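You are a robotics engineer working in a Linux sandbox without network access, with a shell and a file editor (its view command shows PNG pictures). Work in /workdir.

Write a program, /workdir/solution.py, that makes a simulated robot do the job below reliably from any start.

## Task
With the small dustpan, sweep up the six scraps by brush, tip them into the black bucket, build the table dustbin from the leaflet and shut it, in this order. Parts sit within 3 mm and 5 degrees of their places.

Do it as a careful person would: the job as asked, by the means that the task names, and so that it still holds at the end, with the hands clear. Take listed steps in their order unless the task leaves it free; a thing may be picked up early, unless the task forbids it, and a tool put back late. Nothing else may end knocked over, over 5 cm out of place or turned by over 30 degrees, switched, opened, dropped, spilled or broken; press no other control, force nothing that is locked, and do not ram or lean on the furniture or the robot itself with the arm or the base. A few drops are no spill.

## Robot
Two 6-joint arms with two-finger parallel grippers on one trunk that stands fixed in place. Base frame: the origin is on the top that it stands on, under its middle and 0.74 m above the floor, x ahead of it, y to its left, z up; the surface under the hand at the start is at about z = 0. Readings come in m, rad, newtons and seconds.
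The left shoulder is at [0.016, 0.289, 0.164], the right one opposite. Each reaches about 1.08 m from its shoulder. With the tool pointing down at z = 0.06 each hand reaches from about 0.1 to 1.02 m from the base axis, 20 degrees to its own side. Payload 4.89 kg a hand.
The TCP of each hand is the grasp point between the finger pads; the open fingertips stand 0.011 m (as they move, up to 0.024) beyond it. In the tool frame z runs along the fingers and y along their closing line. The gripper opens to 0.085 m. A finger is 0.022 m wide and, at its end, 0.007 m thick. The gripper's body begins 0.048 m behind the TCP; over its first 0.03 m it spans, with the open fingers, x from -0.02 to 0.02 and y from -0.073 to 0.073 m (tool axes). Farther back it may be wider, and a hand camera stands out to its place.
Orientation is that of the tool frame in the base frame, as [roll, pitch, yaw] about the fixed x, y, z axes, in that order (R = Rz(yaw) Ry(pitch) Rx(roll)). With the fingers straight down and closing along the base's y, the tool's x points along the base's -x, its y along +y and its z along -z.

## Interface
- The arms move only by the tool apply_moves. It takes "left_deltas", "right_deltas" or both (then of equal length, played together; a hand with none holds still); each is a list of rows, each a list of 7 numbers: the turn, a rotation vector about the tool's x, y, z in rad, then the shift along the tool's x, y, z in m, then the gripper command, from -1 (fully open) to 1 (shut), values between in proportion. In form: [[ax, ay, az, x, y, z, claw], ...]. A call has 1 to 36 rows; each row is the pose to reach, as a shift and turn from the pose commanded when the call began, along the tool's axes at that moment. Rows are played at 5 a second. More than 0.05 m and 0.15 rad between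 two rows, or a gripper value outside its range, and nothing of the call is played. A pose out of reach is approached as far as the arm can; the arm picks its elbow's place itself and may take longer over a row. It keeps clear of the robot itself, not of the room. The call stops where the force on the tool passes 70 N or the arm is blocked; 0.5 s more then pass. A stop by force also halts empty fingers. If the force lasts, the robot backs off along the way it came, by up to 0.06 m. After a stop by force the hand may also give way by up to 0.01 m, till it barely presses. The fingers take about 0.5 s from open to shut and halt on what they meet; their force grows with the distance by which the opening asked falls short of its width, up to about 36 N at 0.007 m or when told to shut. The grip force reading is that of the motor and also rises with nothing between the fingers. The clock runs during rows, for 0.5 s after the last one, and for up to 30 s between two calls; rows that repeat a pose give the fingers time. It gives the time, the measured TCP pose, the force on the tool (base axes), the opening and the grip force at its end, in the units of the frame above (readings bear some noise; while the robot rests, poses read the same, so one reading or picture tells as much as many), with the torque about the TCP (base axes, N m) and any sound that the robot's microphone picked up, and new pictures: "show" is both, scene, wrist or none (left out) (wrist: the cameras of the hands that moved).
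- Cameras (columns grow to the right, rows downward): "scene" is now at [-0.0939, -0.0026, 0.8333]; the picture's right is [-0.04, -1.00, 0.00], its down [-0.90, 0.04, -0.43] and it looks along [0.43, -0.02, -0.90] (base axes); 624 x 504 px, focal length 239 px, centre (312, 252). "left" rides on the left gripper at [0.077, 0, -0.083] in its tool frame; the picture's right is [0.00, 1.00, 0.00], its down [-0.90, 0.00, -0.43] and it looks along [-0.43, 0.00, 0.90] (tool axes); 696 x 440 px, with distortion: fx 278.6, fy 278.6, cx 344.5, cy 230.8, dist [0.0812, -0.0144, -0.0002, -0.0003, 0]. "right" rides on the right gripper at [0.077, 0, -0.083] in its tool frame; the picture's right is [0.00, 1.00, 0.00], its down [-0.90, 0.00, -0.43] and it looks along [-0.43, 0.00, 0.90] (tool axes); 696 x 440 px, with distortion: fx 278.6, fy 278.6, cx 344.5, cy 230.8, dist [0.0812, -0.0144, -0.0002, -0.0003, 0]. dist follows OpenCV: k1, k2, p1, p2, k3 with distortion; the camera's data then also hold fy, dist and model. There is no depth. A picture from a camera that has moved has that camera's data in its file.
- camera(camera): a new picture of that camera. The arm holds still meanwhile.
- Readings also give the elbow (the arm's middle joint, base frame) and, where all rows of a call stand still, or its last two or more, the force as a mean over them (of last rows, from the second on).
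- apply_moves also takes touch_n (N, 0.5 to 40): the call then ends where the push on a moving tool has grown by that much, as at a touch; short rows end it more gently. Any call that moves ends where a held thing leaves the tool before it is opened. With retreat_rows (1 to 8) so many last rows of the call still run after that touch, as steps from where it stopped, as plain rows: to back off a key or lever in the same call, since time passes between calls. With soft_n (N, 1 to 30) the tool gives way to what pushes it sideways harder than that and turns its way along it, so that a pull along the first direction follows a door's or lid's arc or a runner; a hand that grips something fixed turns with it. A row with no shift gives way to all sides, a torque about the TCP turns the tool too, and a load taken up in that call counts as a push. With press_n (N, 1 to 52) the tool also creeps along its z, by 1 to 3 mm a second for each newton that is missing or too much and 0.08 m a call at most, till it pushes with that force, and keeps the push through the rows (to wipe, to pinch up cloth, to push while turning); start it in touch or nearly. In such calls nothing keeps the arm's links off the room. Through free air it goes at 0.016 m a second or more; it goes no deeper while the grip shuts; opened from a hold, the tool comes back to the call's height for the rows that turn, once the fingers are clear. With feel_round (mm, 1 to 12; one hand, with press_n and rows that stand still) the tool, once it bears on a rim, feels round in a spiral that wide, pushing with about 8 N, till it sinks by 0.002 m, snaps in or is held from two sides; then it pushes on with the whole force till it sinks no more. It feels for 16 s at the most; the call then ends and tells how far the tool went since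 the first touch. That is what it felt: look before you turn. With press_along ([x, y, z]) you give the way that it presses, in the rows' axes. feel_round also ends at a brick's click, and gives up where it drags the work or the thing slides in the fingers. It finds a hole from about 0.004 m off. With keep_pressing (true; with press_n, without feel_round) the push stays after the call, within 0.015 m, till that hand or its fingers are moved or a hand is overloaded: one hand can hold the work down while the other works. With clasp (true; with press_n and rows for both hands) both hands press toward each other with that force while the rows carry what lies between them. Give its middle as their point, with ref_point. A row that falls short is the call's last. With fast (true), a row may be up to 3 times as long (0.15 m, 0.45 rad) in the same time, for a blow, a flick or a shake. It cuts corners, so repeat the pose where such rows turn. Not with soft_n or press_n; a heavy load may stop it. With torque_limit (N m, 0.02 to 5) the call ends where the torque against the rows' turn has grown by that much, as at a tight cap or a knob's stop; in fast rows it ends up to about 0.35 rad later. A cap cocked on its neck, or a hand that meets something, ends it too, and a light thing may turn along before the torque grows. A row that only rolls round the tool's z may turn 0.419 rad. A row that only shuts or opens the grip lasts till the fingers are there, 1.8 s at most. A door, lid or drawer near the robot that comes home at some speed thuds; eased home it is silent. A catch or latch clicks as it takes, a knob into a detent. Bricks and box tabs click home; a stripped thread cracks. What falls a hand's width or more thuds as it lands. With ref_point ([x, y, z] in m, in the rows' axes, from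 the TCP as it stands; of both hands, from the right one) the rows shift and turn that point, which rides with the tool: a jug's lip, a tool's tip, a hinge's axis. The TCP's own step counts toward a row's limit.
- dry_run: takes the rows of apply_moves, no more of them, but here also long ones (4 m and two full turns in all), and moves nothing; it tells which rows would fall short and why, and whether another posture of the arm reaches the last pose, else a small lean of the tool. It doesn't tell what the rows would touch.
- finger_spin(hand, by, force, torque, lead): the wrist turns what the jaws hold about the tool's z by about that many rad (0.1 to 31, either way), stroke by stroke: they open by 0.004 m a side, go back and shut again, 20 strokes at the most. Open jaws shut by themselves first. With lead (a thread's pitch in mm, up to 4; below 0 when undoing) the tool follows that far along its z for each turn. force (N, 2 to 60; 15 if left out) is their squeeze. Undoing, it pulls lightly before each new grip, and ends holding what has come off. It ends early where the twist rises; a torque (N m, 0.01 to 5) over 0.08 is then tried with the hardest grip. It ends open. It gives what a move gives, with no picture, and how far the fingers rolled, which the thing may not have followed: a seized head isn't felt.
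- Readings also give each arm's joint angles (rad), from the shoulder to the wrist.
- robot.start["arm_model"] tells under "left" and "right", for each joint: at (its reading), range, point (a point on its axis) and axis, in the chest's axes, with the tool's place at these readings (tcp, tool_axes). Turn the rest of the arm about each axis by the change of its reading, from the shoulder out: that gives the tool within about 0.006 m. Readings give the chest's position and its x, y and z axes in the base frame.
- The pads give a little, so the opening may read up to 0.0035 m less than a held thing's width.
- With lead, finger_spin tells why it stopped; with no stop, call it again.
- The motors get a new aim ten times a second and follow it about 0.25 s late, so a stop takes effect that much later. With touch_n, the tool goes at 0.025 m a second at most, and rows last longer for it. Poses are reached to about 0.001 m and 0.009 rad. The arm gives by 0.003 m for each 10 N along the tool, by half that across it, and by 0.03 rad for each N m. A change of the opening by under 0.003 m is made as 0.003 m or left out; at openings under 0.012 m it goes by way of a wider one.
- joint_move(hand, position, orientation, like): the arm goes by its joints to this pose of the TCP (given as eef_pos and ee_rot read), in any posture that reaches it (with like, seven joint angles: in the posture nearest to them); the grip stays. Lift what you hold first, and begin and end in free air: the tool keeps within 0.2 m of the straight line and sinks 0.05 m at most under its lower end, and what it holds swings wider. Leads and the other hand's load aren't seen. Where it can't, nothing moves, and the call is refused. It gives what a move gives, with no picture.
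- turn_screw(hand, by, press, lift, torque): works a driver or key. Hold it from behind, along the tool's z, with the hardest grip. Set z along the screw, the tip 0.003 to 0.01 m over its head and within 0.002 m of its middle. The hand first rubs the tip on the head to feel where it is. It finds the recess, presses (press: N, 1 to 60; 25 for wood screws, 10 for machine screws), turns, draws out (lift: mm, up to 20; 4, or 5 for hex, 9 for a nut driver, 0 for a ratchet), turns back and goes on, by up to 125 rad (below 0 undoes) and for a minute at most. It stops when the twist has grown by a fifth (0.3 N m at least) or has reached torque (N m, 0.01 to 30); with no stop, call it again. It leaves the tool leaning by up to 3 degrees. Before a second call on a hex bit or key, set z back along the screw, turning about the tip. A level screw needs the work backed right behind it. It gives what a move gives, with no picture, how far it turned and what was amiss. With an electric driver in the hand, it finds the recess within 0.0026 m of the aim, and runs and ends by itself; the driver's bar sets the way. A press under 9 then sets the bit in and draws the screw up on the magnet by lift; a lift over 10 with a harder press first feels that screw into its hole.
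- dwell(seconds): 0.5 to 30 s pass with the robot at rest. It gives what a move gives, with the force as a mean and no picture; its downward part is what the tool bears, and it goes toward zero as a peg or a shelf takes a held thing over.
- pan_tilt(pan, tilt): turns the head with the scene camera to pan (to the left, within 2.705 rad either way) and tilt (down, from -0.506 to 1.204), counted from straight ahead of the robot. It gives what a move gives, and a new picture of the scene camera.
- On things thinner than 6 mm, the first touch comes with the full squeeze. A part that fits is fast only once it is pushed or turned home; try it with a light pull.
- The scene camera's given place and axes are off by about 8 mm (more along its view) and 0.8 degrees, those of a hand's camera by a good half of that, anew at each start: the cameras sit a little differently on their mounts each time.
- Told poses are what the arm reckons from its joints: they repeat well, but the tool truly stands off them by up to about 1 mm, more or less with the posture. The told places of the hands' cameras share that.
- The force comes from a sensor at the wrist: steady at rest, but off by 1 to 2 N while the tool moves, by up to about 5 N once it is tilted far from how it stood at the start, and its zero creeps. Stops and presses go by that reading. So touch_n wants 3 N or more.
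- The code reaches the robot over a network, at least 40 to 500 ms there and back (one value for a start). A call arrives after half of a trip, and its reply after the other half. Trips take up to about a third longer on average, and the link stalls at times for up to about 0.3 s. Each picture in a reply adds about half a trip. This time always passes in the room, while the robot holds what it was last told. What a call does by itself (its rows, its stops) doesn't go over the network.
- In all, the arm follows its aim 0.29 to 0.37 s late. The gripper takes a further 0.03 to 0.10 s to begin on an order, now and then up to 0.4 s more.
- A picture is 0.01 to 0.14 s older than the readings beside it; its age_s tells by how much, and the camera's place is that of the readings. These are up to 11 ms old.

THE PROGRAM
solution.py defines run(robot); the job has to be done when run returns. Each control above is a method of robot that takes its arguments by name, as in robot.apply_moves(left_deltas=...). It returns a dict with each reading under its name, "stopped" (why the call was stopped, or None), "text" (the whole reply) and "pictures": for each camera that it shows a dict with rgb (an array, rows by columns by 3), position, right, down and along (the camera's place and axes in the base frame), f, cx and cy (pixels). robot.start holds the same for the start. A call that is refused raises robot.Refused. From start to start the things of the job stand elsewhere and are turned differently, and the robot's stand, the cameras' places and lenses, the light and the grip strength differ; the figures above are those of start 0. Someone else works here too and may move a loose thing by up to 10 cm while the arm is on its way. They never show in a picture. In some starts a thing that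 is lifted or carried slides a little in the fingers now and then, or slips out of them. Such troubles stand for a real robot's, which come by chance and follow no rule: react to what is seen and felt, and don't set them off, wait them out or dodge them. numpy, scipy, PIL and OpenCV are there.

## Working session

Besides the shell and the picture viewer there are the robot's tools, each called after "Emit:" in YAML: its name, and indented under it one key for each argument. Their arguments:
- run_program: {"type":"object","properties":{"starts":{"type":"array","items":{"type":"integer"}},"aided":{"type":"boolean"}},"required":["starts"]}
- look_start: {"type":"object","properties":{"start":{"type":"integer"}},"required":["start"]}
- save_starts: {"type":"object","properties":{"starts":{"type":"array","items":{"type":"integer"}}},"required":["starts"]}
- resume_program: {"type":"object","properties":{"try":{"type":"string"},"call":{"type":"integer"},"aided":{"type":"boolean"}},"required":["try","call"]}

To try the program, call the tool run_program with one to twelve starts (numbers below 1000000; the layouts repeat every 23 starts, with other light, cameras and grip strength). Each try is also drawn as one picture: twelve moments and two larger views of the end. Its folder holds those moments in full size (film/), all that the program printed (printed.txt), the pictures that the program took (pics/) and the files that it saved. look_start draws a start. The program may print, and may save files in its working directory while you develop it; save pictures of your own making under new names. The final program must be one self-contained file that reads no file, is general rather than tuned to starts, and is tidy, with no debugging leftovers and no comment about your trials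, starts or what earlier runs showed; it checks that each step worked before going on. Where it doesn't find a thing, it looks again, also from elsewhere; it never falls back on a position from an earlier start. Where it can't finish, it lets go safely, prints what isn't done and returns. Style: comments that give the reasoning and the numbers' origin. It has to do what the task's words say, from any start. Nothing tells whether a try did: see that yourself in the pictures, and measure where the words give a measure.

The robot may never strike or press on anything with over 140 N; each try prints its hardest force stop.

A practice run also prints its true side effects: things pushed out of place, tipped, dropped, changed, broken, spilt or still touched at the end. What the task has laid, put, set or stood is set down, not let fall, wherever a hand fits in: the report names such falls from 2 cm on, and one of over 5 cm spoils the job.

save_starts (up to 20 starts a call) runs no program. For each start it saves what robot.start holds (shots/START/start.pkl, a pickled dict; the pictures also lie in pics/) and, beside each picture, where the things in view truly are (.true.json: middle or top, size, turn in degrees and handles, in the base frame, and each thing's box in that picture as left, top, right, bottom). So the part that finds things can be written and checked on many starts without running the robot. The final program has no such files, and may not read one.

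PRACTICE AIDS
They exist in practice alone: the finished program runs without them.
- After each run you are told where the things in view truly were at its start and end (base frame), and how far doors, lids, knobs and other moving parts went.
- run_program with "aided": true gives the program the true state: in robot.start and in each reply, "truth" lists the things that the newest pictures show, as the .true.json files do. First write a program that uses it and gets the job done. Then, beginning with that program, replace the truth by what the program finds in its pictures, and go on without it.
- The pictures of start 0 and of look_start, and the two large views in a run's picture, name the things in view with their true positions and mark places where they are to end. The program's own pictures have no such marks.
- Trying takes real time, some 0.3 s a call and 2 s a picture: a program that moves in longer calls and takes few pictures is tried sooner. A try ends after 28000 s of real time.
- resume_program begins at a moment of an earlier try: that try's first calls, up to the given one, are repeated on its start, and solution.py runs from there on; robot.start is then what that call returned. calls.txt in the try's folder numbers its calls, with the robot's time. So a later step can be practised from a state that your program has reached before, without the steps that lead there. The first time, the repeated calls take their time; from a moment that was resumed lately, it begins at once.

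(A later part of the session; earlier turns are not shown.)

```bash
cd /workdir && ./lg
```

```text
[ 193 0] ==== 7 lay the hoop on (real 0s)
[ 193 0] seat hoop 0.01
[ 193 0] pick hoop <left w4 c1.70 at[ 0. 52. 29.] lean0>
[ 197 461] fu hoop pic44 0.70/287 d[0.6 0.2 0. ] 0.0deg (408.8 241.6 -0.0 y79 t0.0) | T [ 1. -1. 0.] y-101.0 t0
[ 202 472] hold hoop pic45 0.60/196 0.67/192 d[ 1.2 0.7 -0.8] r[ 0.8 -0.1 -0. ] (408.1 242.1 25.5 y79 t0.7) | T [ 1. -1. -0.] y-101.0 t0
[ 202 472] put left to(218.2 61.5 158.2 y-90 t0.0) plinth bucket
[ 207 486] hold hoop pic46 0.58/196 0.69/190 d[ 1. 0.6 -0.2] r[ 0.2 -0.1 0.1] (217.0 61.4 184.4 y-90 t0.9) | T [ 1. 1. -0.] y91.0 t2
[ 207 486] fu plinth pic46 0.63/302 d[ 0.1 -0.1 0.3] 0.2deg (218.3 61.4 -0.0 y-90 t0.0) | T [ 1. -0. 0.] y90.0 t0
[ 207 486] fu bucket pic46 0.88/48 d[0. 0. 0.] 0.0deg (216.3 62.2 46.4 y90 t0.3) | T [ 1. -1. -0.] y90.0 t0
[ 210 492] feel left True left [-0.1 -0.2 -2.6] F [-0. 0. 1.]
[ 212 494] hold hoop pic47 0.57/196 0.66/190 d[ 1.1 0.7 -0. ] r[0.1 0.4 0.1] (215.3 62.2 185.3 y-90 t0.8) | T [ 1. -0. -0.] y91.0 t1
[ 212 494] fu plinth pic47 0.67/293 d[ 0.1 -0.2 1.3] 0.1deg (218.3 61.2 1.2 y-90 t0.0) | T [ 1. -0. -1.] y90.0 t0
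[ 212 494] fu bucket pic47 0.84/42 d[-0. 0.4 0. ] 0.1deg (216.3 62.4 47.7 y90 t0.3) | T [ 0. -0. -2.] y90.0 t0
[ 221 509] fu plinth pic48 0.60/371 d[-0.3 0.9 -1.1] 0.0deg (218.0 62.1 0.2 y-90 t0.0) | T [ 1. -1. -0.] y90.0 t0
[ 221 509] fu hoop pic48 0.63/245 d[-0.6 -1.6 -0. ] 1.1deg (217.7 59.7 151.2 y-90 t1.1) | T [ 0. -1. -1.] y90.0 t0
[ 221 509] ==== 8 click the collar on (real 68s)
[ 221 509] seat collar 0.021
[ 221 509] pick collar <left w15 c0.68 at[ -0. -52. 35.] lean0>
[ 225 518] fu collar pic49 NOT 0.16/512 d[0. 0. 0.] 0.0deg (558.5 459.5 -0.0 y7 t0.0) | T [-44. 85. -0.] y0.0 t0
[ 225 518] lose collar
[ 225 518] RAISE Trouble the collar is not where it was in pick
[ 225 518] PRINT Trouble: the collar is not where it was.
[ 225 518] find collar
[ 235 541] locate collar 0.49 (514.2 545.5 0.0 y0 t0.0) | T [ 2. -0. -0.] y0.0 t0
[ 235 541] pick collar <left w15 c0.77 at[ -0. -52. 35.] lean0>
[ 239 550] fu collar pic53 0.44/511 d[0.8 0.3 0. ] 0.0deg (515.0 545.8 0.0 y0 t0.0) | T [ 1. -1. -0.] y0.0 t0
[ 244 561] hold collar pic54 0.41/403 0.44/405 d[0. 0.6 1.3] r[ 1.8 -0.8 0.3] (515.0 545.8 23.4 y0 t2.0) | T [1. 1. 1.] y0.0 t0
[ 244 561] put left to(218.0 62.1 141.2 y-90 t0.0) plinth hoop
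[ 248 573] hold collar pic55 0.37/404 0.42/396 d[-0.4 0.5 1.8] r[ 2.5 -0.8 0.2] (217.4 61.9 186.8 y-89 t0.5) | T [ 1. -1. 2.] y-89.0 t3
[ 248 573] fu plinth pic55 0.66/163 d[ 0.2 -0.5 -0.1] 0.4deg (218.2 61.7 0.1 y-89 t0.0) | T [ 1. -1. -0.] y90.0 t0
[ 248 573] fu hoop pic55 0.62/46 d[-1.5 0. 0. ] 0.1deg (216.4 59.2 151.1 y-89 t1.1) | T [ 2. -0. -1.] y90.0 t0
[ 253 584] feel left True left [ 0.3 0.4 -5.4] F [-1. -0. 0.]
[ 257 590] fu plinth pic56 0.60/158 d[-0.2 0.8 -0.1] 1.0deg (218.1 62.4 -0.1 y-88 t0.0) | T [-0. -1. 0.] y91.0 t0
[ 257 590] fu collar pic56 0.54/486 d[-1.9 -0.9 0.1] 2.1deg (216.8 61.2 141.6 y-89 t2.0) | T [ 2. 0. -0.] y-89.0 t0
[ 257 590] press collar
[ 265 612] press 5 left z0.1925 F[-0. 2. 5.] right z0.1946 F[-2. -2. 2.]
[ 266 615] press 10 left z0.1924 F[0. 5. 8.] right z0.1928 F[-2. -5. 9.]
[ 267 617] HEARD snap
[ 267 617] press 15 left z0.1916 F[-2. 9. 14.] right z0.1916 F[ -2. -10. 14.]
[ 268 619] ==== 9 click the hook on (real 172s)
[ 268 619] seat hook 0.015
[ 268 619] inspect hook
[ 279 641] locate hook 0.5 (386.9 15.9 0.0 y-141 t0.0) | T [1. 1. 0.] y40.0 t0
[ 279 641] pick hook <right w30 c1.26 at[ 9. 0. 31.] lean15>
[ 283 653] fu hook pic60 0.56/177 d[-1.3 0.2 0. ] 1.0deg (385.5 16.2 -0.0 y-139 t0.0) | T [2. 0. 0.] y40.0 t0
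[ 288 663] hold hook pic61 0.49/151 0.61/152 d[0.2 0.4 0. ] r[ 0. -0.2 0. ] (385.3 16.4 24.8 y-139 t0.3) | T [1. 0. 0.] y40.0 t0
[ 288 663] put right to(215.7 146.4 147.4 y92 t0.0) plinth
[ 294 681] hold hook pic62 0.55/141 0.60/146 d[-0. -0.1 0. ] r[-0.2 -0.2 0. ] (215.1 146.9 186.1 y91 t0.5) | T [ 0. -1. -0.] y-89.0 t1
[ 294 681] fu plinth pic62 NOT 0.43/430 d[0. 0. 0.] 0.0deg (218.1 62.4 -0.1 y-88 t0.0) | T [-0. -1. 0.] y91.0 t0
[ 294 681] fu plinth pic62 0.43/430 d[-0.5 -1.4 0. ] 0.2deg (217.5 61.0 -0.1 y-89 t0.0) | T [ 0. -0. 0.] y91.0 t0
[ 297 689] feel right True left [ 0.6 -0.5 -3.2] F [1. 1. 0.]
[ 301 695] fu plinth pic63 0.51/494 d[-0.4 0.5 -1.8] 0.7deg (217.1 61.5 -1.9 y-88 t0.0) | T [ 1. -0. 2.] y91.0 t0
[ 301 695] fu hook pic63 0.62/176 d[-0.7 -0.4 -0. ] 0.9deg (214.6 144.6 145.9 y91 t0.2) | T [ 0. -0. 1.] y-89.0 t0
[ 301 695] press hook
[ 312 723] press 5 left z0.1922 F[-1. 1. 6.] right z0.1925 F[-2. -1. 2.]
[ 313 726] press 10 left z0.1921 F[-0. 5. 11.] right z0.1923 F[-2. -5. 9.]
[ 314 728] press 15 left z0.1919 F[-1. 6. 16.] right z0.1923 F[-3. -6. 14.]
[ 315 731] HEARD snap
[ 315 731] press 20 left z0.1910 F[-2. 10. 16.] right z0.1922 F[ -3. -10. 17.]
[ 316 732] ==== 10 click the comb on (real 279s)
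[ 316 732] seat comb 0.015
[ 316 732] inspect comb
[ 329 766] locate comb 0.55 (355.3 78.3 0.0 y-105 t0.0) | T [ 3. -0. -0.] y-105.0 t0
[ 329 766] bring comb
[ 329 766] pick comb <left w30 c1.57 at[-6. 0. 32.] lean15>
[ 335 795] fu comb pic67 0.72/209 d[1.4 0.6 0. ] 0.1deg (356.7 79.0 -0.0 y-105 t0.0) | T [ 1. -1. -0.] y-105.0 t0
[ 340 805] hold comb pic68 0.60/217 0.72/213 d[-0.1 0.3 0. ] r[ 1.1 -0.2 -0. ] (355.9 81.2 24.7 y-105 t0.9) | T [ 0. -4. 0.] y-104.0 t0
[ 340 805] put left to(412.0 -2.8 0.0 y-105 t0.0)
[ 344 811] hold comb pic69 0.71/217 0.72/216 d[2.4 0.5 0.1] r[0.9 0.2 0.1] (410.5 -4.3 25.7 y-106 t0.6) | T [ 1. -1. -1.] y-105.0 t1
[ 346 816] feel left True left [-0.2 -0. -4.8] F [0. 1. 2.]
[ 350 821] fu comb pic70 0.76/207 d[0.1 1.1 0. ] 0.4deg (412.0 -1.7 0.0 y-105 t0.0) | T [ 1. -1. 0.] y-105.0 t0
[ 350 821] pick comb <right w30 c1.08 at[ 9. 0. 31.] lean15>
[ 357 838] fu comb pic71 0.82/234 d[ 0.6 -1. 0. ] 0.5deg (412.7 -2.7 0.0 y-106 t0.0) | T [ 0. -0. 0.] y-105.0 t0
[ 362 848] hold comb pic72 0.65/237 0.65/237 d[0.7 0.1 0. ] r[ 0.3 -0.2 -0.1] (413.4 -2.6 25.0 y-106 t0.7) | T [-0. -0. -0.] y-105.0 t0
[ 362 848] put right to(220.3 -22.5 145.6 y-88 t0.0) plinth
[ 366 858] hold comb pic73 0.64/238 0.68/219 d[0.6 0.2 0.1] r[-0. -0.2 -0.1] (219.9 -22.6 184.2 y-88 t0.3) | T [-0. 0. -0.] y-87.0 t0
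[ 366 858] fu plinth pic73 0.48/373 d[-0.7 -1. -0.6] 0.7deg (216.4 60.5 -2.5 y-89 t0.0) | T [2. 0. 3.] y91.0 t0
[ 369 865] feel right True left [-0.3 0.1 -5.2] F [-2. 0. 3.]
[ 373 871] fu plinth pic74 0.54/348 d[-0.2 0.6 0.5] 0.4deg (216.2 61.2 -2.0 y-89 t0.0) | T [ 2. -1. 2.] y91.0 t0
[ 373 871] fu comb pic74 0.77/235 d[-0.1 -0.9 0. ] 1.0deg (218.3 -24.2 143.6 y-88 t0.9) | T [0. 1. 3.] y-88.0 t0
[ 373 871] press comb
[ 381 893] press 5 left z0.1923 F[-0. 0. 3.] right z0.1924 F[-2. -1. 6.]
[ 382 895] press 10 left z0.1922 F[0. 6. 9.] right z0.1923 F[-2. -4. 9.]
[ 383 898] press 15 left z0.1922 F[-0. 7. 14.] right z0.1921 F[-2. -6. 15.]
[ 384 900] HEARD snap
[ 384 900] press 20 left z0.1921 F[-2. 10. 19.] right z0.1910 F[ -2. -10. 18.]
[ 385 902] ==== 11 click the label on (real 414s)
[ 385 902] seat label 0.015
[ 385 902] inspect label
[ 398 935] locate label 0.59 (456.6 82.9 9.6 y-110 t90.0) | T [ 0. -1. 1.] y-20.0 t90
[ 398 935] bring label
[ 398 935] pick label <left w30 c2.63 at[-19. 0. 30.] lean45>
[ 405 966] fu label pic78 0.83/137 d[-0.7 -0.4 0. ] 0.1deg (455.9 82.6 9.6 y-110 t90.0) | T [ 1. -0. 1.] y-20.0 t90
[ 410 976] hold label pic79 0.73/75 0.88/77 SLID d[ 1. 0.7 -0.1] r[ 0.6 5. -0.3] (455.2 83.6 35.6 y-110 t94.9) | T [ 0. -0. 1.] y-20.0 t90
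[ 410 976] put left to(410.5 171.2 0.0 y-110 t0.0)
[ 414 987] hold label pic80 0.66/80 0.83/78 SLID d[-2.4 -0.3 2.1] r[ 0.2 -7.9 -0. ] (407.4 167.3 26.5 y-111 t7.9) | T [ 2. 2. -1.] y-21.0 t5
[ 416 990] hold label pic81 0.80/78 0.83/76 d[ 0.1 -0. 0. ] r[ 0.3 0.6 -0. ] (409.5 171.3 26.0 y-110 t0.3) | T [1. 3. 0.] y-20.0 t3
[ 418 995] feel left True left [-0.6 0. -3.6] F [ 1. -0. 2.]
[ 422 1000] fu label pic82 0.79/137 d[0.4 2.6 0. ] 0.7deg (410.9 173.8 -0.0 y-110 t0.0) | T [1. 1. 0.] y-20.0 t0
[ 422 1000] pick label <left w42 c0.61 at[ 7. 0. 27.] lean0>
[ 426 1007] fu label pic83 0.88/137 d[-0.1 1.1 0. ] 0.2deg (410.8 174.9 -0.0 y-110 t0.0) | T [1. 0. 0.] y-20.0 t0
[ 431 1017] hold label pic84 0.80/122 0.82/122 d[0.5 0.8 0. ] r[0.1 0.5 0.1] (410.6 175.6 25.8 y-110 t0.2) | T [ 1. -0. 0.] y-20.0 t0
[ 431 1017] put left to(140.2 59.7 145.5 y-179 t0.0) plinth
[ 435 1029] hold label pic85 0.85/120 0.86/120 d[ 0.5 1. -0. ] r[0.3 0.4 0.1] (139.1 60.4 184.1 y-179 t0.2) | T [ 1. -0. -0.] y-89.0 t0
[ 435 1029] fu plinth pic85 0.61/671 d[ 0.4 -0.4 3.1] 0.2deg (216.6 60.8 1.0 y-89 t0.0) | T [ 1. -1. -1.] y91.0 t0
[ 437 1031] hold label pic86 0.83/120 0.85/120 d[ 0.5 1.1 -0.1] r[0.1 0.4 0.1] (138.9 60.0 187.2 y-179 t0.3) | T [ 1. -0. -0.] y-89.0 t0
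[ 437 1031] fu plinth pic86 0.64/666 d[-0.2 -0.2 0.1] 0.0deg (216.5 60.6 1.2 y-89 t0.0) | T [ 2. -1. -1.] y91.0 t0
[ 440 1037] feel left True left [ -0.1 0.2 -12.6] F [-0. 1. 1.]
[ 445 1045] fu plinth pic87 0.67/717 d[-0.3 0.4 -0.4] 0.4deg (216.1 61.0 0.8 y-89 t0.0) | T [ 1. -1. -1.] y91.0 t0
[ 445 1045] fu label pic87 0.74/136 d[-1.2 1. -0. ] 2.7deg (139.8 60.0 147.3 y-179 t2.7) | T [ 1. 0. -0.] y-89.0 t0
[ 445 1045] press label
[ 453 1069] press 5 left z0.1943 F[-1. 1. 3.] right z0.1962 F[1. 1. 5.]
[ 454 1072] press 10 left z0.1941 F[-4. 2. 10.] right z0.1954 F[ 0. -1. 10.]
[ 455 1074] press 15 left z0.1940 F[-5. 4. 13.] right z0.1939 F[ 1. -3. 16.]
[ 456 1077] HEARD snap
[ 456 1077] press 20 left z0.1930 F[-8. 6. 19.] right z0.1932 F[ 1. -2. 19.]
[ 457 1079] ==== 12 shut the lid (real 573s)
[ 457 1079] shut_lid 0.0
[ 461 1084] fu plinth pic88 0.53/1331 d[-0.4 -0.1 -1.4] 0.2deg (215.7 60.8 -0.6 y-89 t0.0) | T [ 2. -1. 1.] y91.0 t0
[ 471 1116] HEARD click
[ 471 1116] feel left True left [ 0.2 0.1 -2.3] F [-0. 0. 2.]
[ 481 1139] ==== 13 put the tools back (real 621s)
[ 485 1151] END real 627s cpu 49
```

View /workdir/runs/045_start5/film.png

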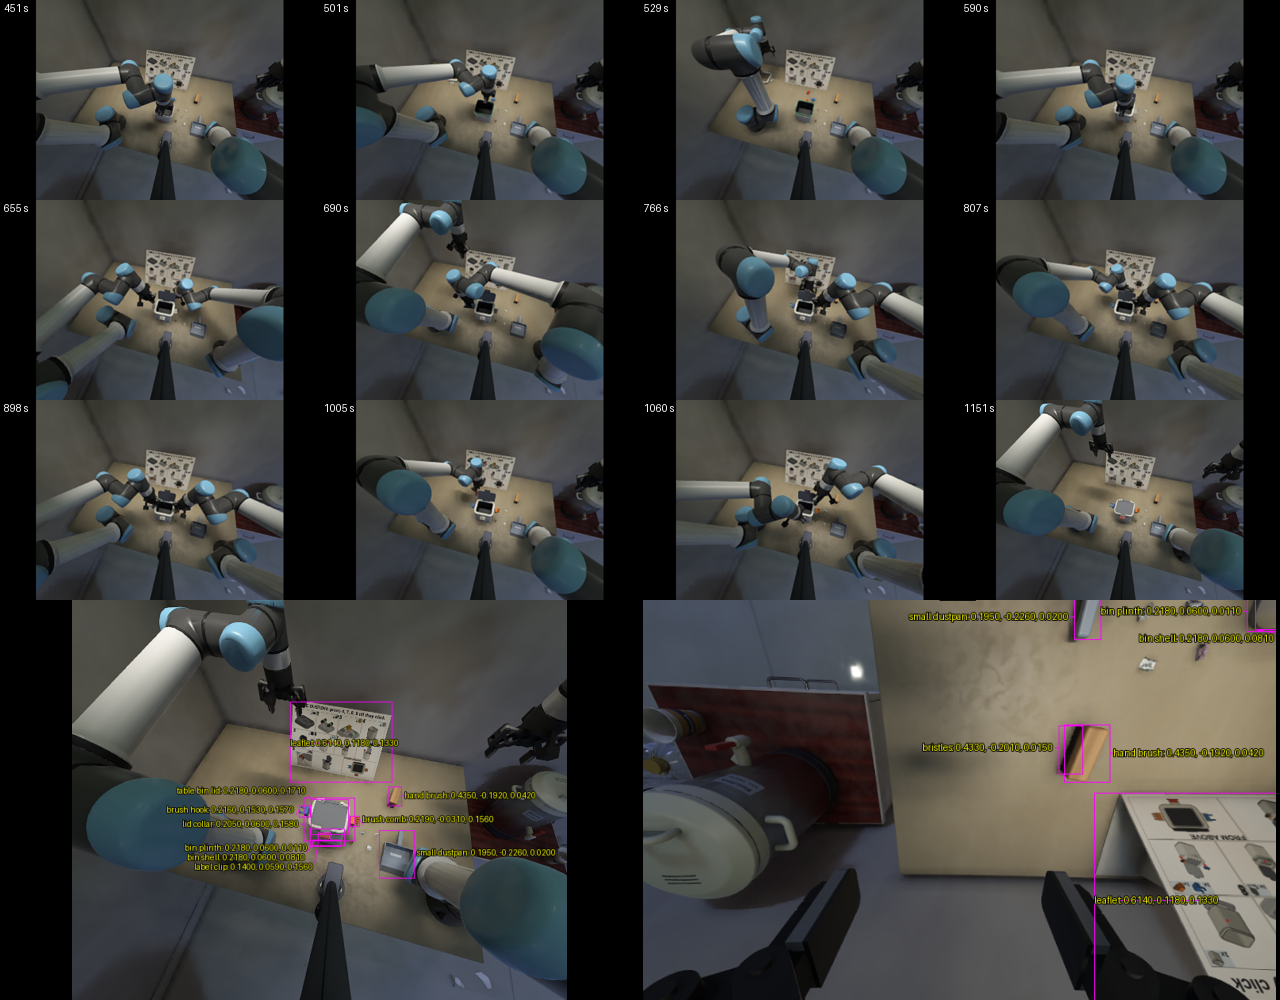

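```bash
cd /workdir && cat src/70_sweep.py src/90_run.py
```

```text
# ---------------------------------------------------------------------------------------
# Sweeping. The pan stands on the table before the scraps. Strokes are given in the pan's
# frame, as rows of x, y and heading of the brush; heading 0 leads straight into the pan.
# ---------------------------------------------------------------------------------------

SCRAPS, SCRAP_RADIUS = 6, 0.009
BRISTLES = np.array([0.0385, 0.014])      # half their width and depth
MOUTH, DEEPEST = -0.03, 0.042             # where the brush runs straight from, and where it stops


def strokes_from(starts, headings):
    """Strokes that curve from these starts to the pan's mouth and then run straight in."""
    mouth, t = np.array([0, MOUTH]), np.linspace(0, 1, 40)[:, None, None]
    starts = np.minimum(starts, (np.inf, MOUTH - 0.015))
    handle = 0.4 * norm(mouth - starts)[:, None]
    second, third = starts + handle * np.column_stack([-np.sin(headings), np.cos(headings)]), mouth - handle * (0, 1)
    curve = (1 - t) ** 3 * starts + 3 * t * (1 - t) ** 2 * second + 3 * t * t * (1 - t) * third + t ** 3 * mouth
    places = np.concatenate([curve, np.linspace(mouth, (0, DEEPEST), 19)[1:, None] + 0 * starts])
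    way = np.gradient(places, axis=0)
    return np.dstack([places, np.arctan2(-way[..., 0], way[..., 1])]).transpose(1, 0, 2)


def bearing_of(scraps):
    """The heading that pushes scraps toward the pan's mouth."""
    return np.arctan2(scraps[:, 0], np.maximum(-scraps[:, 1], 0.02))


def strokes_for(scraps, turned=1.0, back=0.04, aside=0.0):
    """A stroke for each scrap, which begins so far behind it."""
    headings = bearing_of(scraps) * turned
    sine, cosine = np.sin(headings), np.cos(headings)
    return strokes_from(scraps + np.column_stack([back * sine + aside * cosine, aside * sine - back * cosine]), headings)


def brush_poses(pan, stroke):
    """The bristles skim the table, and rise with the 3 mm of the pan's ramp."""
    return np.array([pan @ flat(x, y, heading, np.interp(y, (-0.017, 0.005), (0.0005, 0.004))) for x, y, heading in stroke])


def beside_brush(spots, rows):
    """Where spots (stroke, spot, xy) lie across and along the brush, and those two directions."""
    side = np.column_stack([np.cos(rows[:, 2]), np.sin(rows[:, 2])])[:, None]
    ahead = side[..., ::-1] * (-1, 1)
    return dot(spots - rows[:, None, :2], side), dot(spots - rows[:, None, :2], ahead), side, ahead


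def brushed(spots, strokes):
    """Where scraps (stroke, scrap, xy) end up, if they are discs that the brush and each other push."""
    for rows in strokes.transpose(1, 0, 2):
        across, along, side, ahead = beside_brush(spots, rows)
        forward, sideways = BRISTLES[1] + SCRAP_RADIUS - along, BRISTLES[0] + SCRAP_RADIUS - np.abs(across)
        met = (forward > 0) & (along > -BRISTLES[1]) & (sideways > 0)
        glancing = sideways < 0.8 * SCRAP_RADIUS
        spots = spots + (met * ~glancing * forward)[..., None] * ahead + (met * glancing * sideways * np.sign(across))[..., None] * side
        between = spots[:, :, None] - spots[:, None]
        spots = spots + (between * (np.maximum(2 * SCRAP_RADIUS / (norm(between) + 1e-6) - 1, 0) / 2)[..., None]).sum(2)
    return spots


def work_left(spots):
    """About how many more strokes' worth each scrap is. One that is wider of the middle than
    0.046 m at the lip fouls the pan's wall, and one beside the pan is lost for this round."""
    x, y = np.abs(spots[..., 0]), spots[..., 1]
    wide = np.maximum(x - 0.025 - 0.6 * np.maximum(MOUTH - y, 0), 0)
    return np.where((y > 0.03) & (x < 0.046), 0, 1 + 30 * np.minimum(wide, 0.05) + 2 * ((y > -0.012) & (x > 0.046)))


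def floor_of(pan, view):
    floor = apply(pan.pose, np.mgrid[-0.048:0.0485:MM, 0.024:0.094:MM, 0.005:0.006].T[0])
    shown = ~hidden(floor.reshape(-1, 3), view.camera[:3, 3], [pan] + view.fingers).reshape(floor.shape[:2])
    return sample(view.tones, view.pixels(floor)), shown & view.inside(view.pixels(floor))


BLOT = 9


def blot_on(pan, view):
    tones, shown = floor_of(pan, view)
    return 0


class Sweeper(Handler):
    """Sweeps the scraps into the pan and tips them into the bucket."""

    def scraps(self):
        return [thing for thing in self.things if thing.name == "scrap"]

    def litter(self, views, middle, size, least):
        return Chart(views, middle, size, 0.002).litter(self.table, self.in_sight(*self.scraps()), least)

    def look_for_scraps(self, spot, count, pan=None):
        """Looks closely at the table round a spot, and notes the scraps that lie there now, and
        where the pan stands, which a stroke may have shoved."""
        views = self.look_at(spot, 0.27, count, (15, 30, 45))
        if not views:
            return
        if pan and not self.follow_up(pan, views, ON_TABLE, least=SURE):
            self.find(pan)
        found = [place for place in self.litter(views, spot[:2], 0.4, 0.6) if norm(place - spot) < 0.17]
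        self.things = self.others(*[scrap for scrap in self.scraps() if norm(scrap.pose[:3, 3] - spot) < 0.17])
        self.things += [Thing("scrap", SCRAP, shift(*place)) for place in found]

    def find_scraps(self, views):
        """Whatever looks like a scrap in pictures of the whole table gets a closer look."""
        self.things = self.others(*self.scraps())
        suspects = np.array(self.litter(views, self.table.pose[:2, 3], (0.78, 1.28), 0.55)).reshape(-1, 3)
        for _ in range(6):
            if len(suspects) and len(self.scraps()) < SCRAPS:
                spot = suspects[norm(suspects - suspects[0]) < 0.14].mean(0)
                self.look_for_scraps(spot, 3)
                suspects = suspects[norm(suspects - spot) > 0.14]

    def pan_places(self, heap):
        """Where the pan could stand for a heap of scraps: a cost, its pose, poses that the brush
        would pass through and the loose things that are in the way of either."""
        pan, brush = self.named("pan"), self.named("brush")
        things = self.others(pan, brush, *self.scraps())
        for heading, gap, aside in itertools.product(np.arange(0, 360, 15) * DEG, (0.035, 0.06), (0, -0.02, 0.02)):
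            spots = apply(turn(z=-heading), heap)
            pose = turn(z=heading) @ shift((spots[:, 0].min() + spots[:, 0].max()) / 2 + aside, spots[:, 1].max() + gap)
            spots, under = apply(inverse(pose), heap)[:, :2], apply(pose, PAN.skin)
            on_table = (np.abs(apply(inverse(self.table.pose), under)[:, :2]) < (0.39, 0.64)).all()
            if not on_table or distance_to([brush] + self.scraps(), under, 0.02).min() < 0.008 or from_feet(under).min() < 0.015:
                continue
            # Beside the robot's feet a scrap has to be taken with the end of the brush.
            keys = []
            for spot in spots:
                options = [brush_poses(pose, strokes_for(spot[None], aside=off)[0, :40:13]) for off in (0, -0.022, 0.022)]
                keys += [poses for poses in options if from_feet(carried(poses, BRUSH.skin[::3])).min() > 0.008][:1]
            if keys:
                cost = 0.5 * work_left(spots).sum() + np.abs(bearing_of(spots)).max() + 3 * (len(spots) - len(keys))
                keys = np.concatenate(keys + [brush_poses(pose, [(0, DEEPEST, 0)])])
                swept = np.concatenate([under, carried(keys, BRUSH.skin[::3]).reshape(-1, 3)])
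                met = [thing for thing in things if distance_to([thing], swept, 0.02).min() < 0.008]
                if all(thing.loose for thing in met):
                    yield cost + sum(0.4 + 8 * thing.shape.radius for thing in met), pose, keys, met

    def plan_sweep(self, heap):
        """The best of the pan's places at which the hands can work: its pose, the brush's tracks
        and the things to be cleared away. None, if there is none."""
        pan, brush = self.named("pan"), self.named("brush")
        least, best = np.inf, None
        for cost, pose, keys, met in sorted(self.pan_places(heap), key=lambda place: place[0]):
            tracks = [Track(np.array([shift(z=0.04) @ keys[0], *keys]) @ turn(z=flip), False, 0) for flip in FLIPS]
            for thing, use, moved in ((pan, [lowering(pose)], []), (brush, tracks, [(pan, pose)])):
                with self.supposing(moved, met + self.scraps()):
                    cost += self.effort(thing, use) if cost < least else 0
            if cost < least:
                least, best = cost, (pose, tracks, met)
        return best

    def tipping(self, bucket):
        """The tracks that tip the pan over a long wall of a bucket at this pose. The lip, 110 mm
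        wide, stays 7 mm over the mouth of 112 by 92 mm, and a little short of its middle."""
        return [Track([bucket @ flat(0, 0, flip, 0.121 + height) @ shift(y=0.01) @ turn(x=angle * DEG) for angle, height in
                       ((-8, 0.035), (0, 0.004), (15, 0), (30, 0), (45, 0), (60, 0), (72, 0))], False, 0) for flip in FLIPS]

    def ready_bucket(self):
        """Moves the bucket if the pan cannot be tipped into it where it stands."""
        pan, bucket = self.named("pan"), self.named("bucket")

        def effort(pose):
            with self.supposing([(bucket, pose)], self.scraps()):
                tracks = [track for track in self.tipping(pose)
                          if distance_to(self.others(pan, bucket), carried(np.array(track.poses), PAN.skin), 0.03).min() > 0.01]
                return self.effort(pan, tracks) if tracks else np.inf

        if effort(bucket.pose) > DETOUR + 1:
            places = sorted(((effort(pose), pose) for pose in self.free_places(bucket, near=np.array([0.35, 0.1, 0]), count=6)),
                            key=lambda place: place[0])
            if np.isinf(places[0][0]):
                raise NoWay("there is no place for the bucket at which the pan could be tipped")
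            self.bring(bucket, [lowering(pose, cost=cost) for cost, pose in places[:8] if np.isfinite(cost)])

    def stroke(self, hand, flip):
        """Makes the stroke that promises to leave the least work. Returns whether there was one."""
        pan, brush = self.named("pan"), self.load[hand]
        spots = apply(inverse(pan.pose), [scrap.pose[:3, 3] for scrap in self.scraps()])[:, :2]
        near = spots[(norm(spots) < 0.3) & (spots[:, 1] < 0.01)]
        if not len(near):
            return False
        count = 500
        strokes = strokes_for(near[RANDOM.integers(len(near), size=count)], *RANDOM.uniform((0, 0.032, -0.028), (1.8, 0.06, 0.028), (count, 3)).T)
        # The brush must come down beside the scraps, for it flicks away one that it lands on.
        across, along = beside_brush(spots[None], strokes[:, 0])[:2]
        strokes = strokes[outside(np.abs(across) - BRISTLES[0], np.abs(along) - BRISTLES[1]).min(1) > SCRAP_RADIUS + 0.007]
        # The scraps' places are known to some 3 mm, so each stroke is tried on several guesses.
        left = np.mean([work_left(brushed(spots + RANDOM.normal(0, 0.003, spots.shape) + 0 * strokes[:, :1, :2], strokes)).sum(1)
                        for _ in range(4)], 0)
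        cost = left + 0.25 * np.abs(np.diff(strokes[..., 2])).sum(1)
        things, load = self.others(brush, *self.scraps()), self.load_points(hand)
        for i in [i for i in np.argsort(cost) if left[i] < work_left(spots).sum() - 0.3][:80]:
            tools = brush_poses(pan.pose, strokes[i]) @ turn(z=flip) @ inverse(self.hold[hand])
            before = np.concatenate([[shift(z=0.035) @ tools[0]], tools[:40:3]])
            if (self.slack(hand, tools[::3], self.gap(hand), things, WORK).min() > 0
                    and distance_to(things, carried(before, load), 0.02).min() > 0.005 and from_feet(carried(before, load)).min() > 0.005):
                try:
                    self.travel(hand, before[0], then=tools[::8])
                except NoWay:
                    continue
                self.check_load(hand, self.look(hand))
                tools = brush_poses(pan.pose, strokes[i]) @ turn(z=flip) @ inverse(self.hold[hand])
                # Bristles that are a few mm too high wedge a scrap against the lip, so the table is felt for.
                self.glide(hand, shift(z=0.006) @ tools[0], 0.2)
                if self.feel(hand, shift(z=-0.005) @ tools[0], MM, 3):
                    tools = shift(z=self.pose(hand)[2, 3] + 0.0005 - tools[0][2, 3]) @ tools
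                self.glide(hand, tools[0], 0.2)
                self.follow(hand, tools[1:], 0.2)
                # Backing off first frees the bristles, so that they lift no scrap.
                self.glide(hand, pan.pose @ shift(0, -0.012, 0.002) @ inverse(pan.pose) @ tools[-1], 0.15)
                self.glide(hand, shift(z=0.06) @ self.pose(hand), 0.3)
                return True
        return False

    def brush_in(self, tracks, whim):
        """Strokes and looks in turn, for as long as that gets scraps into the pan."""
        pan, brush = self.named("pan"), self.named("brush")
        way = self.take(brush, tracks, whim)
        flip = math.pi * (way.track is tracks[1])
        for _ in range(10):
            self.look_for_scraps(apply(pan.pose, (0, -0.08, 0)), 2, pan)
            if not self.scraps() or not self.stroke(way.hand, flip):
                break
        self.stow(brush)

    def tip(self, whim):
        pan, bucket = self.named("pan"), self.named("bucket")
        way = self.take(pan, self.tipping(bucket.pose), whim)
        hand, poses = way.hand, np.array(way.track.poses)
        self.travel(hand, poses[0] @ inverse(self.hold[hand]), then=poses @ inverse(self.hold[hand]))
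        view, before = self.look(hand), bucket.pose.copy()
        self.check_load(hand, view)
        if not self.follow_up(bucket, [view], ON_TABLE):
            self.lose(bucket)
            raise Trouble("the bucket is not where it was")
        tools = bucket.pose @ inverse(before) @ poses @ inverse(self.hold[hand])
        # A shake along the pan's floor loosens what still clings.
        shake = shift(*0.008 * poses[-1][:3, 1]) @ tools[-1]
        for _ in range(3):
            self.follow(hand, lines(tools), 0.35)
            self.play(hand, [shake, tools[-1]] * 3 + [tools[-1]] * 2)
            self.follow(hand, lines(tools[::-1]), 0.7)
            view = self.look(hand)
            self.check_load(hand, view)
            if blot_on(pan, view) < BLOT:
                return
        raise Stuck("something stays in the pan")

    def set_up(self, _):
        """Clears the way to a heap of scraps and sets the pan before it. Returns the brush's tracks."""
        pan, brush = self.named("pan"), self.named("brush")
        self.catch_up()
        spots = np.array([scrap.pose[:3, 3] for scrap in self.scraps()])
        together = norm(spots[:, None] - spots) < 0.16
        plan = next(filter(None, map(self.plan_sweep, [spots[together[together.sum(1).argmax()]], *spots[:, None]])), None)
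        if not plan:
            raise NoWay("there is no place from which to sweep the scraps up")
        pose, tracks, blockers = plan
        self.reserved["sweeping"] = [pan.twin(pose)] + [brush.twin(key) for key in tracks[0].poses]
        for thing in blockers:
            self.put_aside(thing)
        self.bring(pan, [lowering(pose)])
        self.ready_bucket()
        return tracks

    def survey(self):
        self.find_scraps(super().survey())

    def sweep(self):
        if not self.scraps():
            self.find_scraps(self.scan())
        if not self.scraps():
            raise Stuck("no scraps are to be seen")
        for _ in range(5):
            tracks = self.persist(self.set_up)
            self.persist(functools.partial(self.brush_in, tracks))
            self.persist(self.tip)
            self.stow(self.named("pan"))
            del self.reserved["sweeping"]
            self.find_scraps(self.scan())
            if not self.scraps():
                return
        raise Stuck(f"{len(self.scraps())} scraps are still on the table")


def steps_of(job):
    return {"find the things": job.survey,
            "sweep the scraps into the bucket": job.sweep,
            "lay the plinth": lambda: job.persist(lambda _: job.lay_plinth()),
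            "lay the rolls in": job.lay_rolls,
            "lay the pod in": job.lay_pod,
            "click the shell on": job.fit_shell,
            "hang the bucket in": job.hang_bucket,
            "lay the hoop on": job.lay_hoop,
            "click the collar on": job.fit_collar,
            **{f"click the {name} on": functools.partial(job.fit_clip, name) for name in TENONS},
            "shut the lid": lambda: job.persist(job.shut_lid, 3),
            "put the tools back": job.tidy_up}


def run(robot):
    job = Builder(robot)
    steps = steps_of(job)
    try:
        for what, step in list(steps.items()):
            step()
            del steps[what]
    except (Trouble, Stuck) as trouble:
        print(f"Stopped: {trouble}. Not done: {'; '.join(steps)}.")
    job.stand_clear()
```

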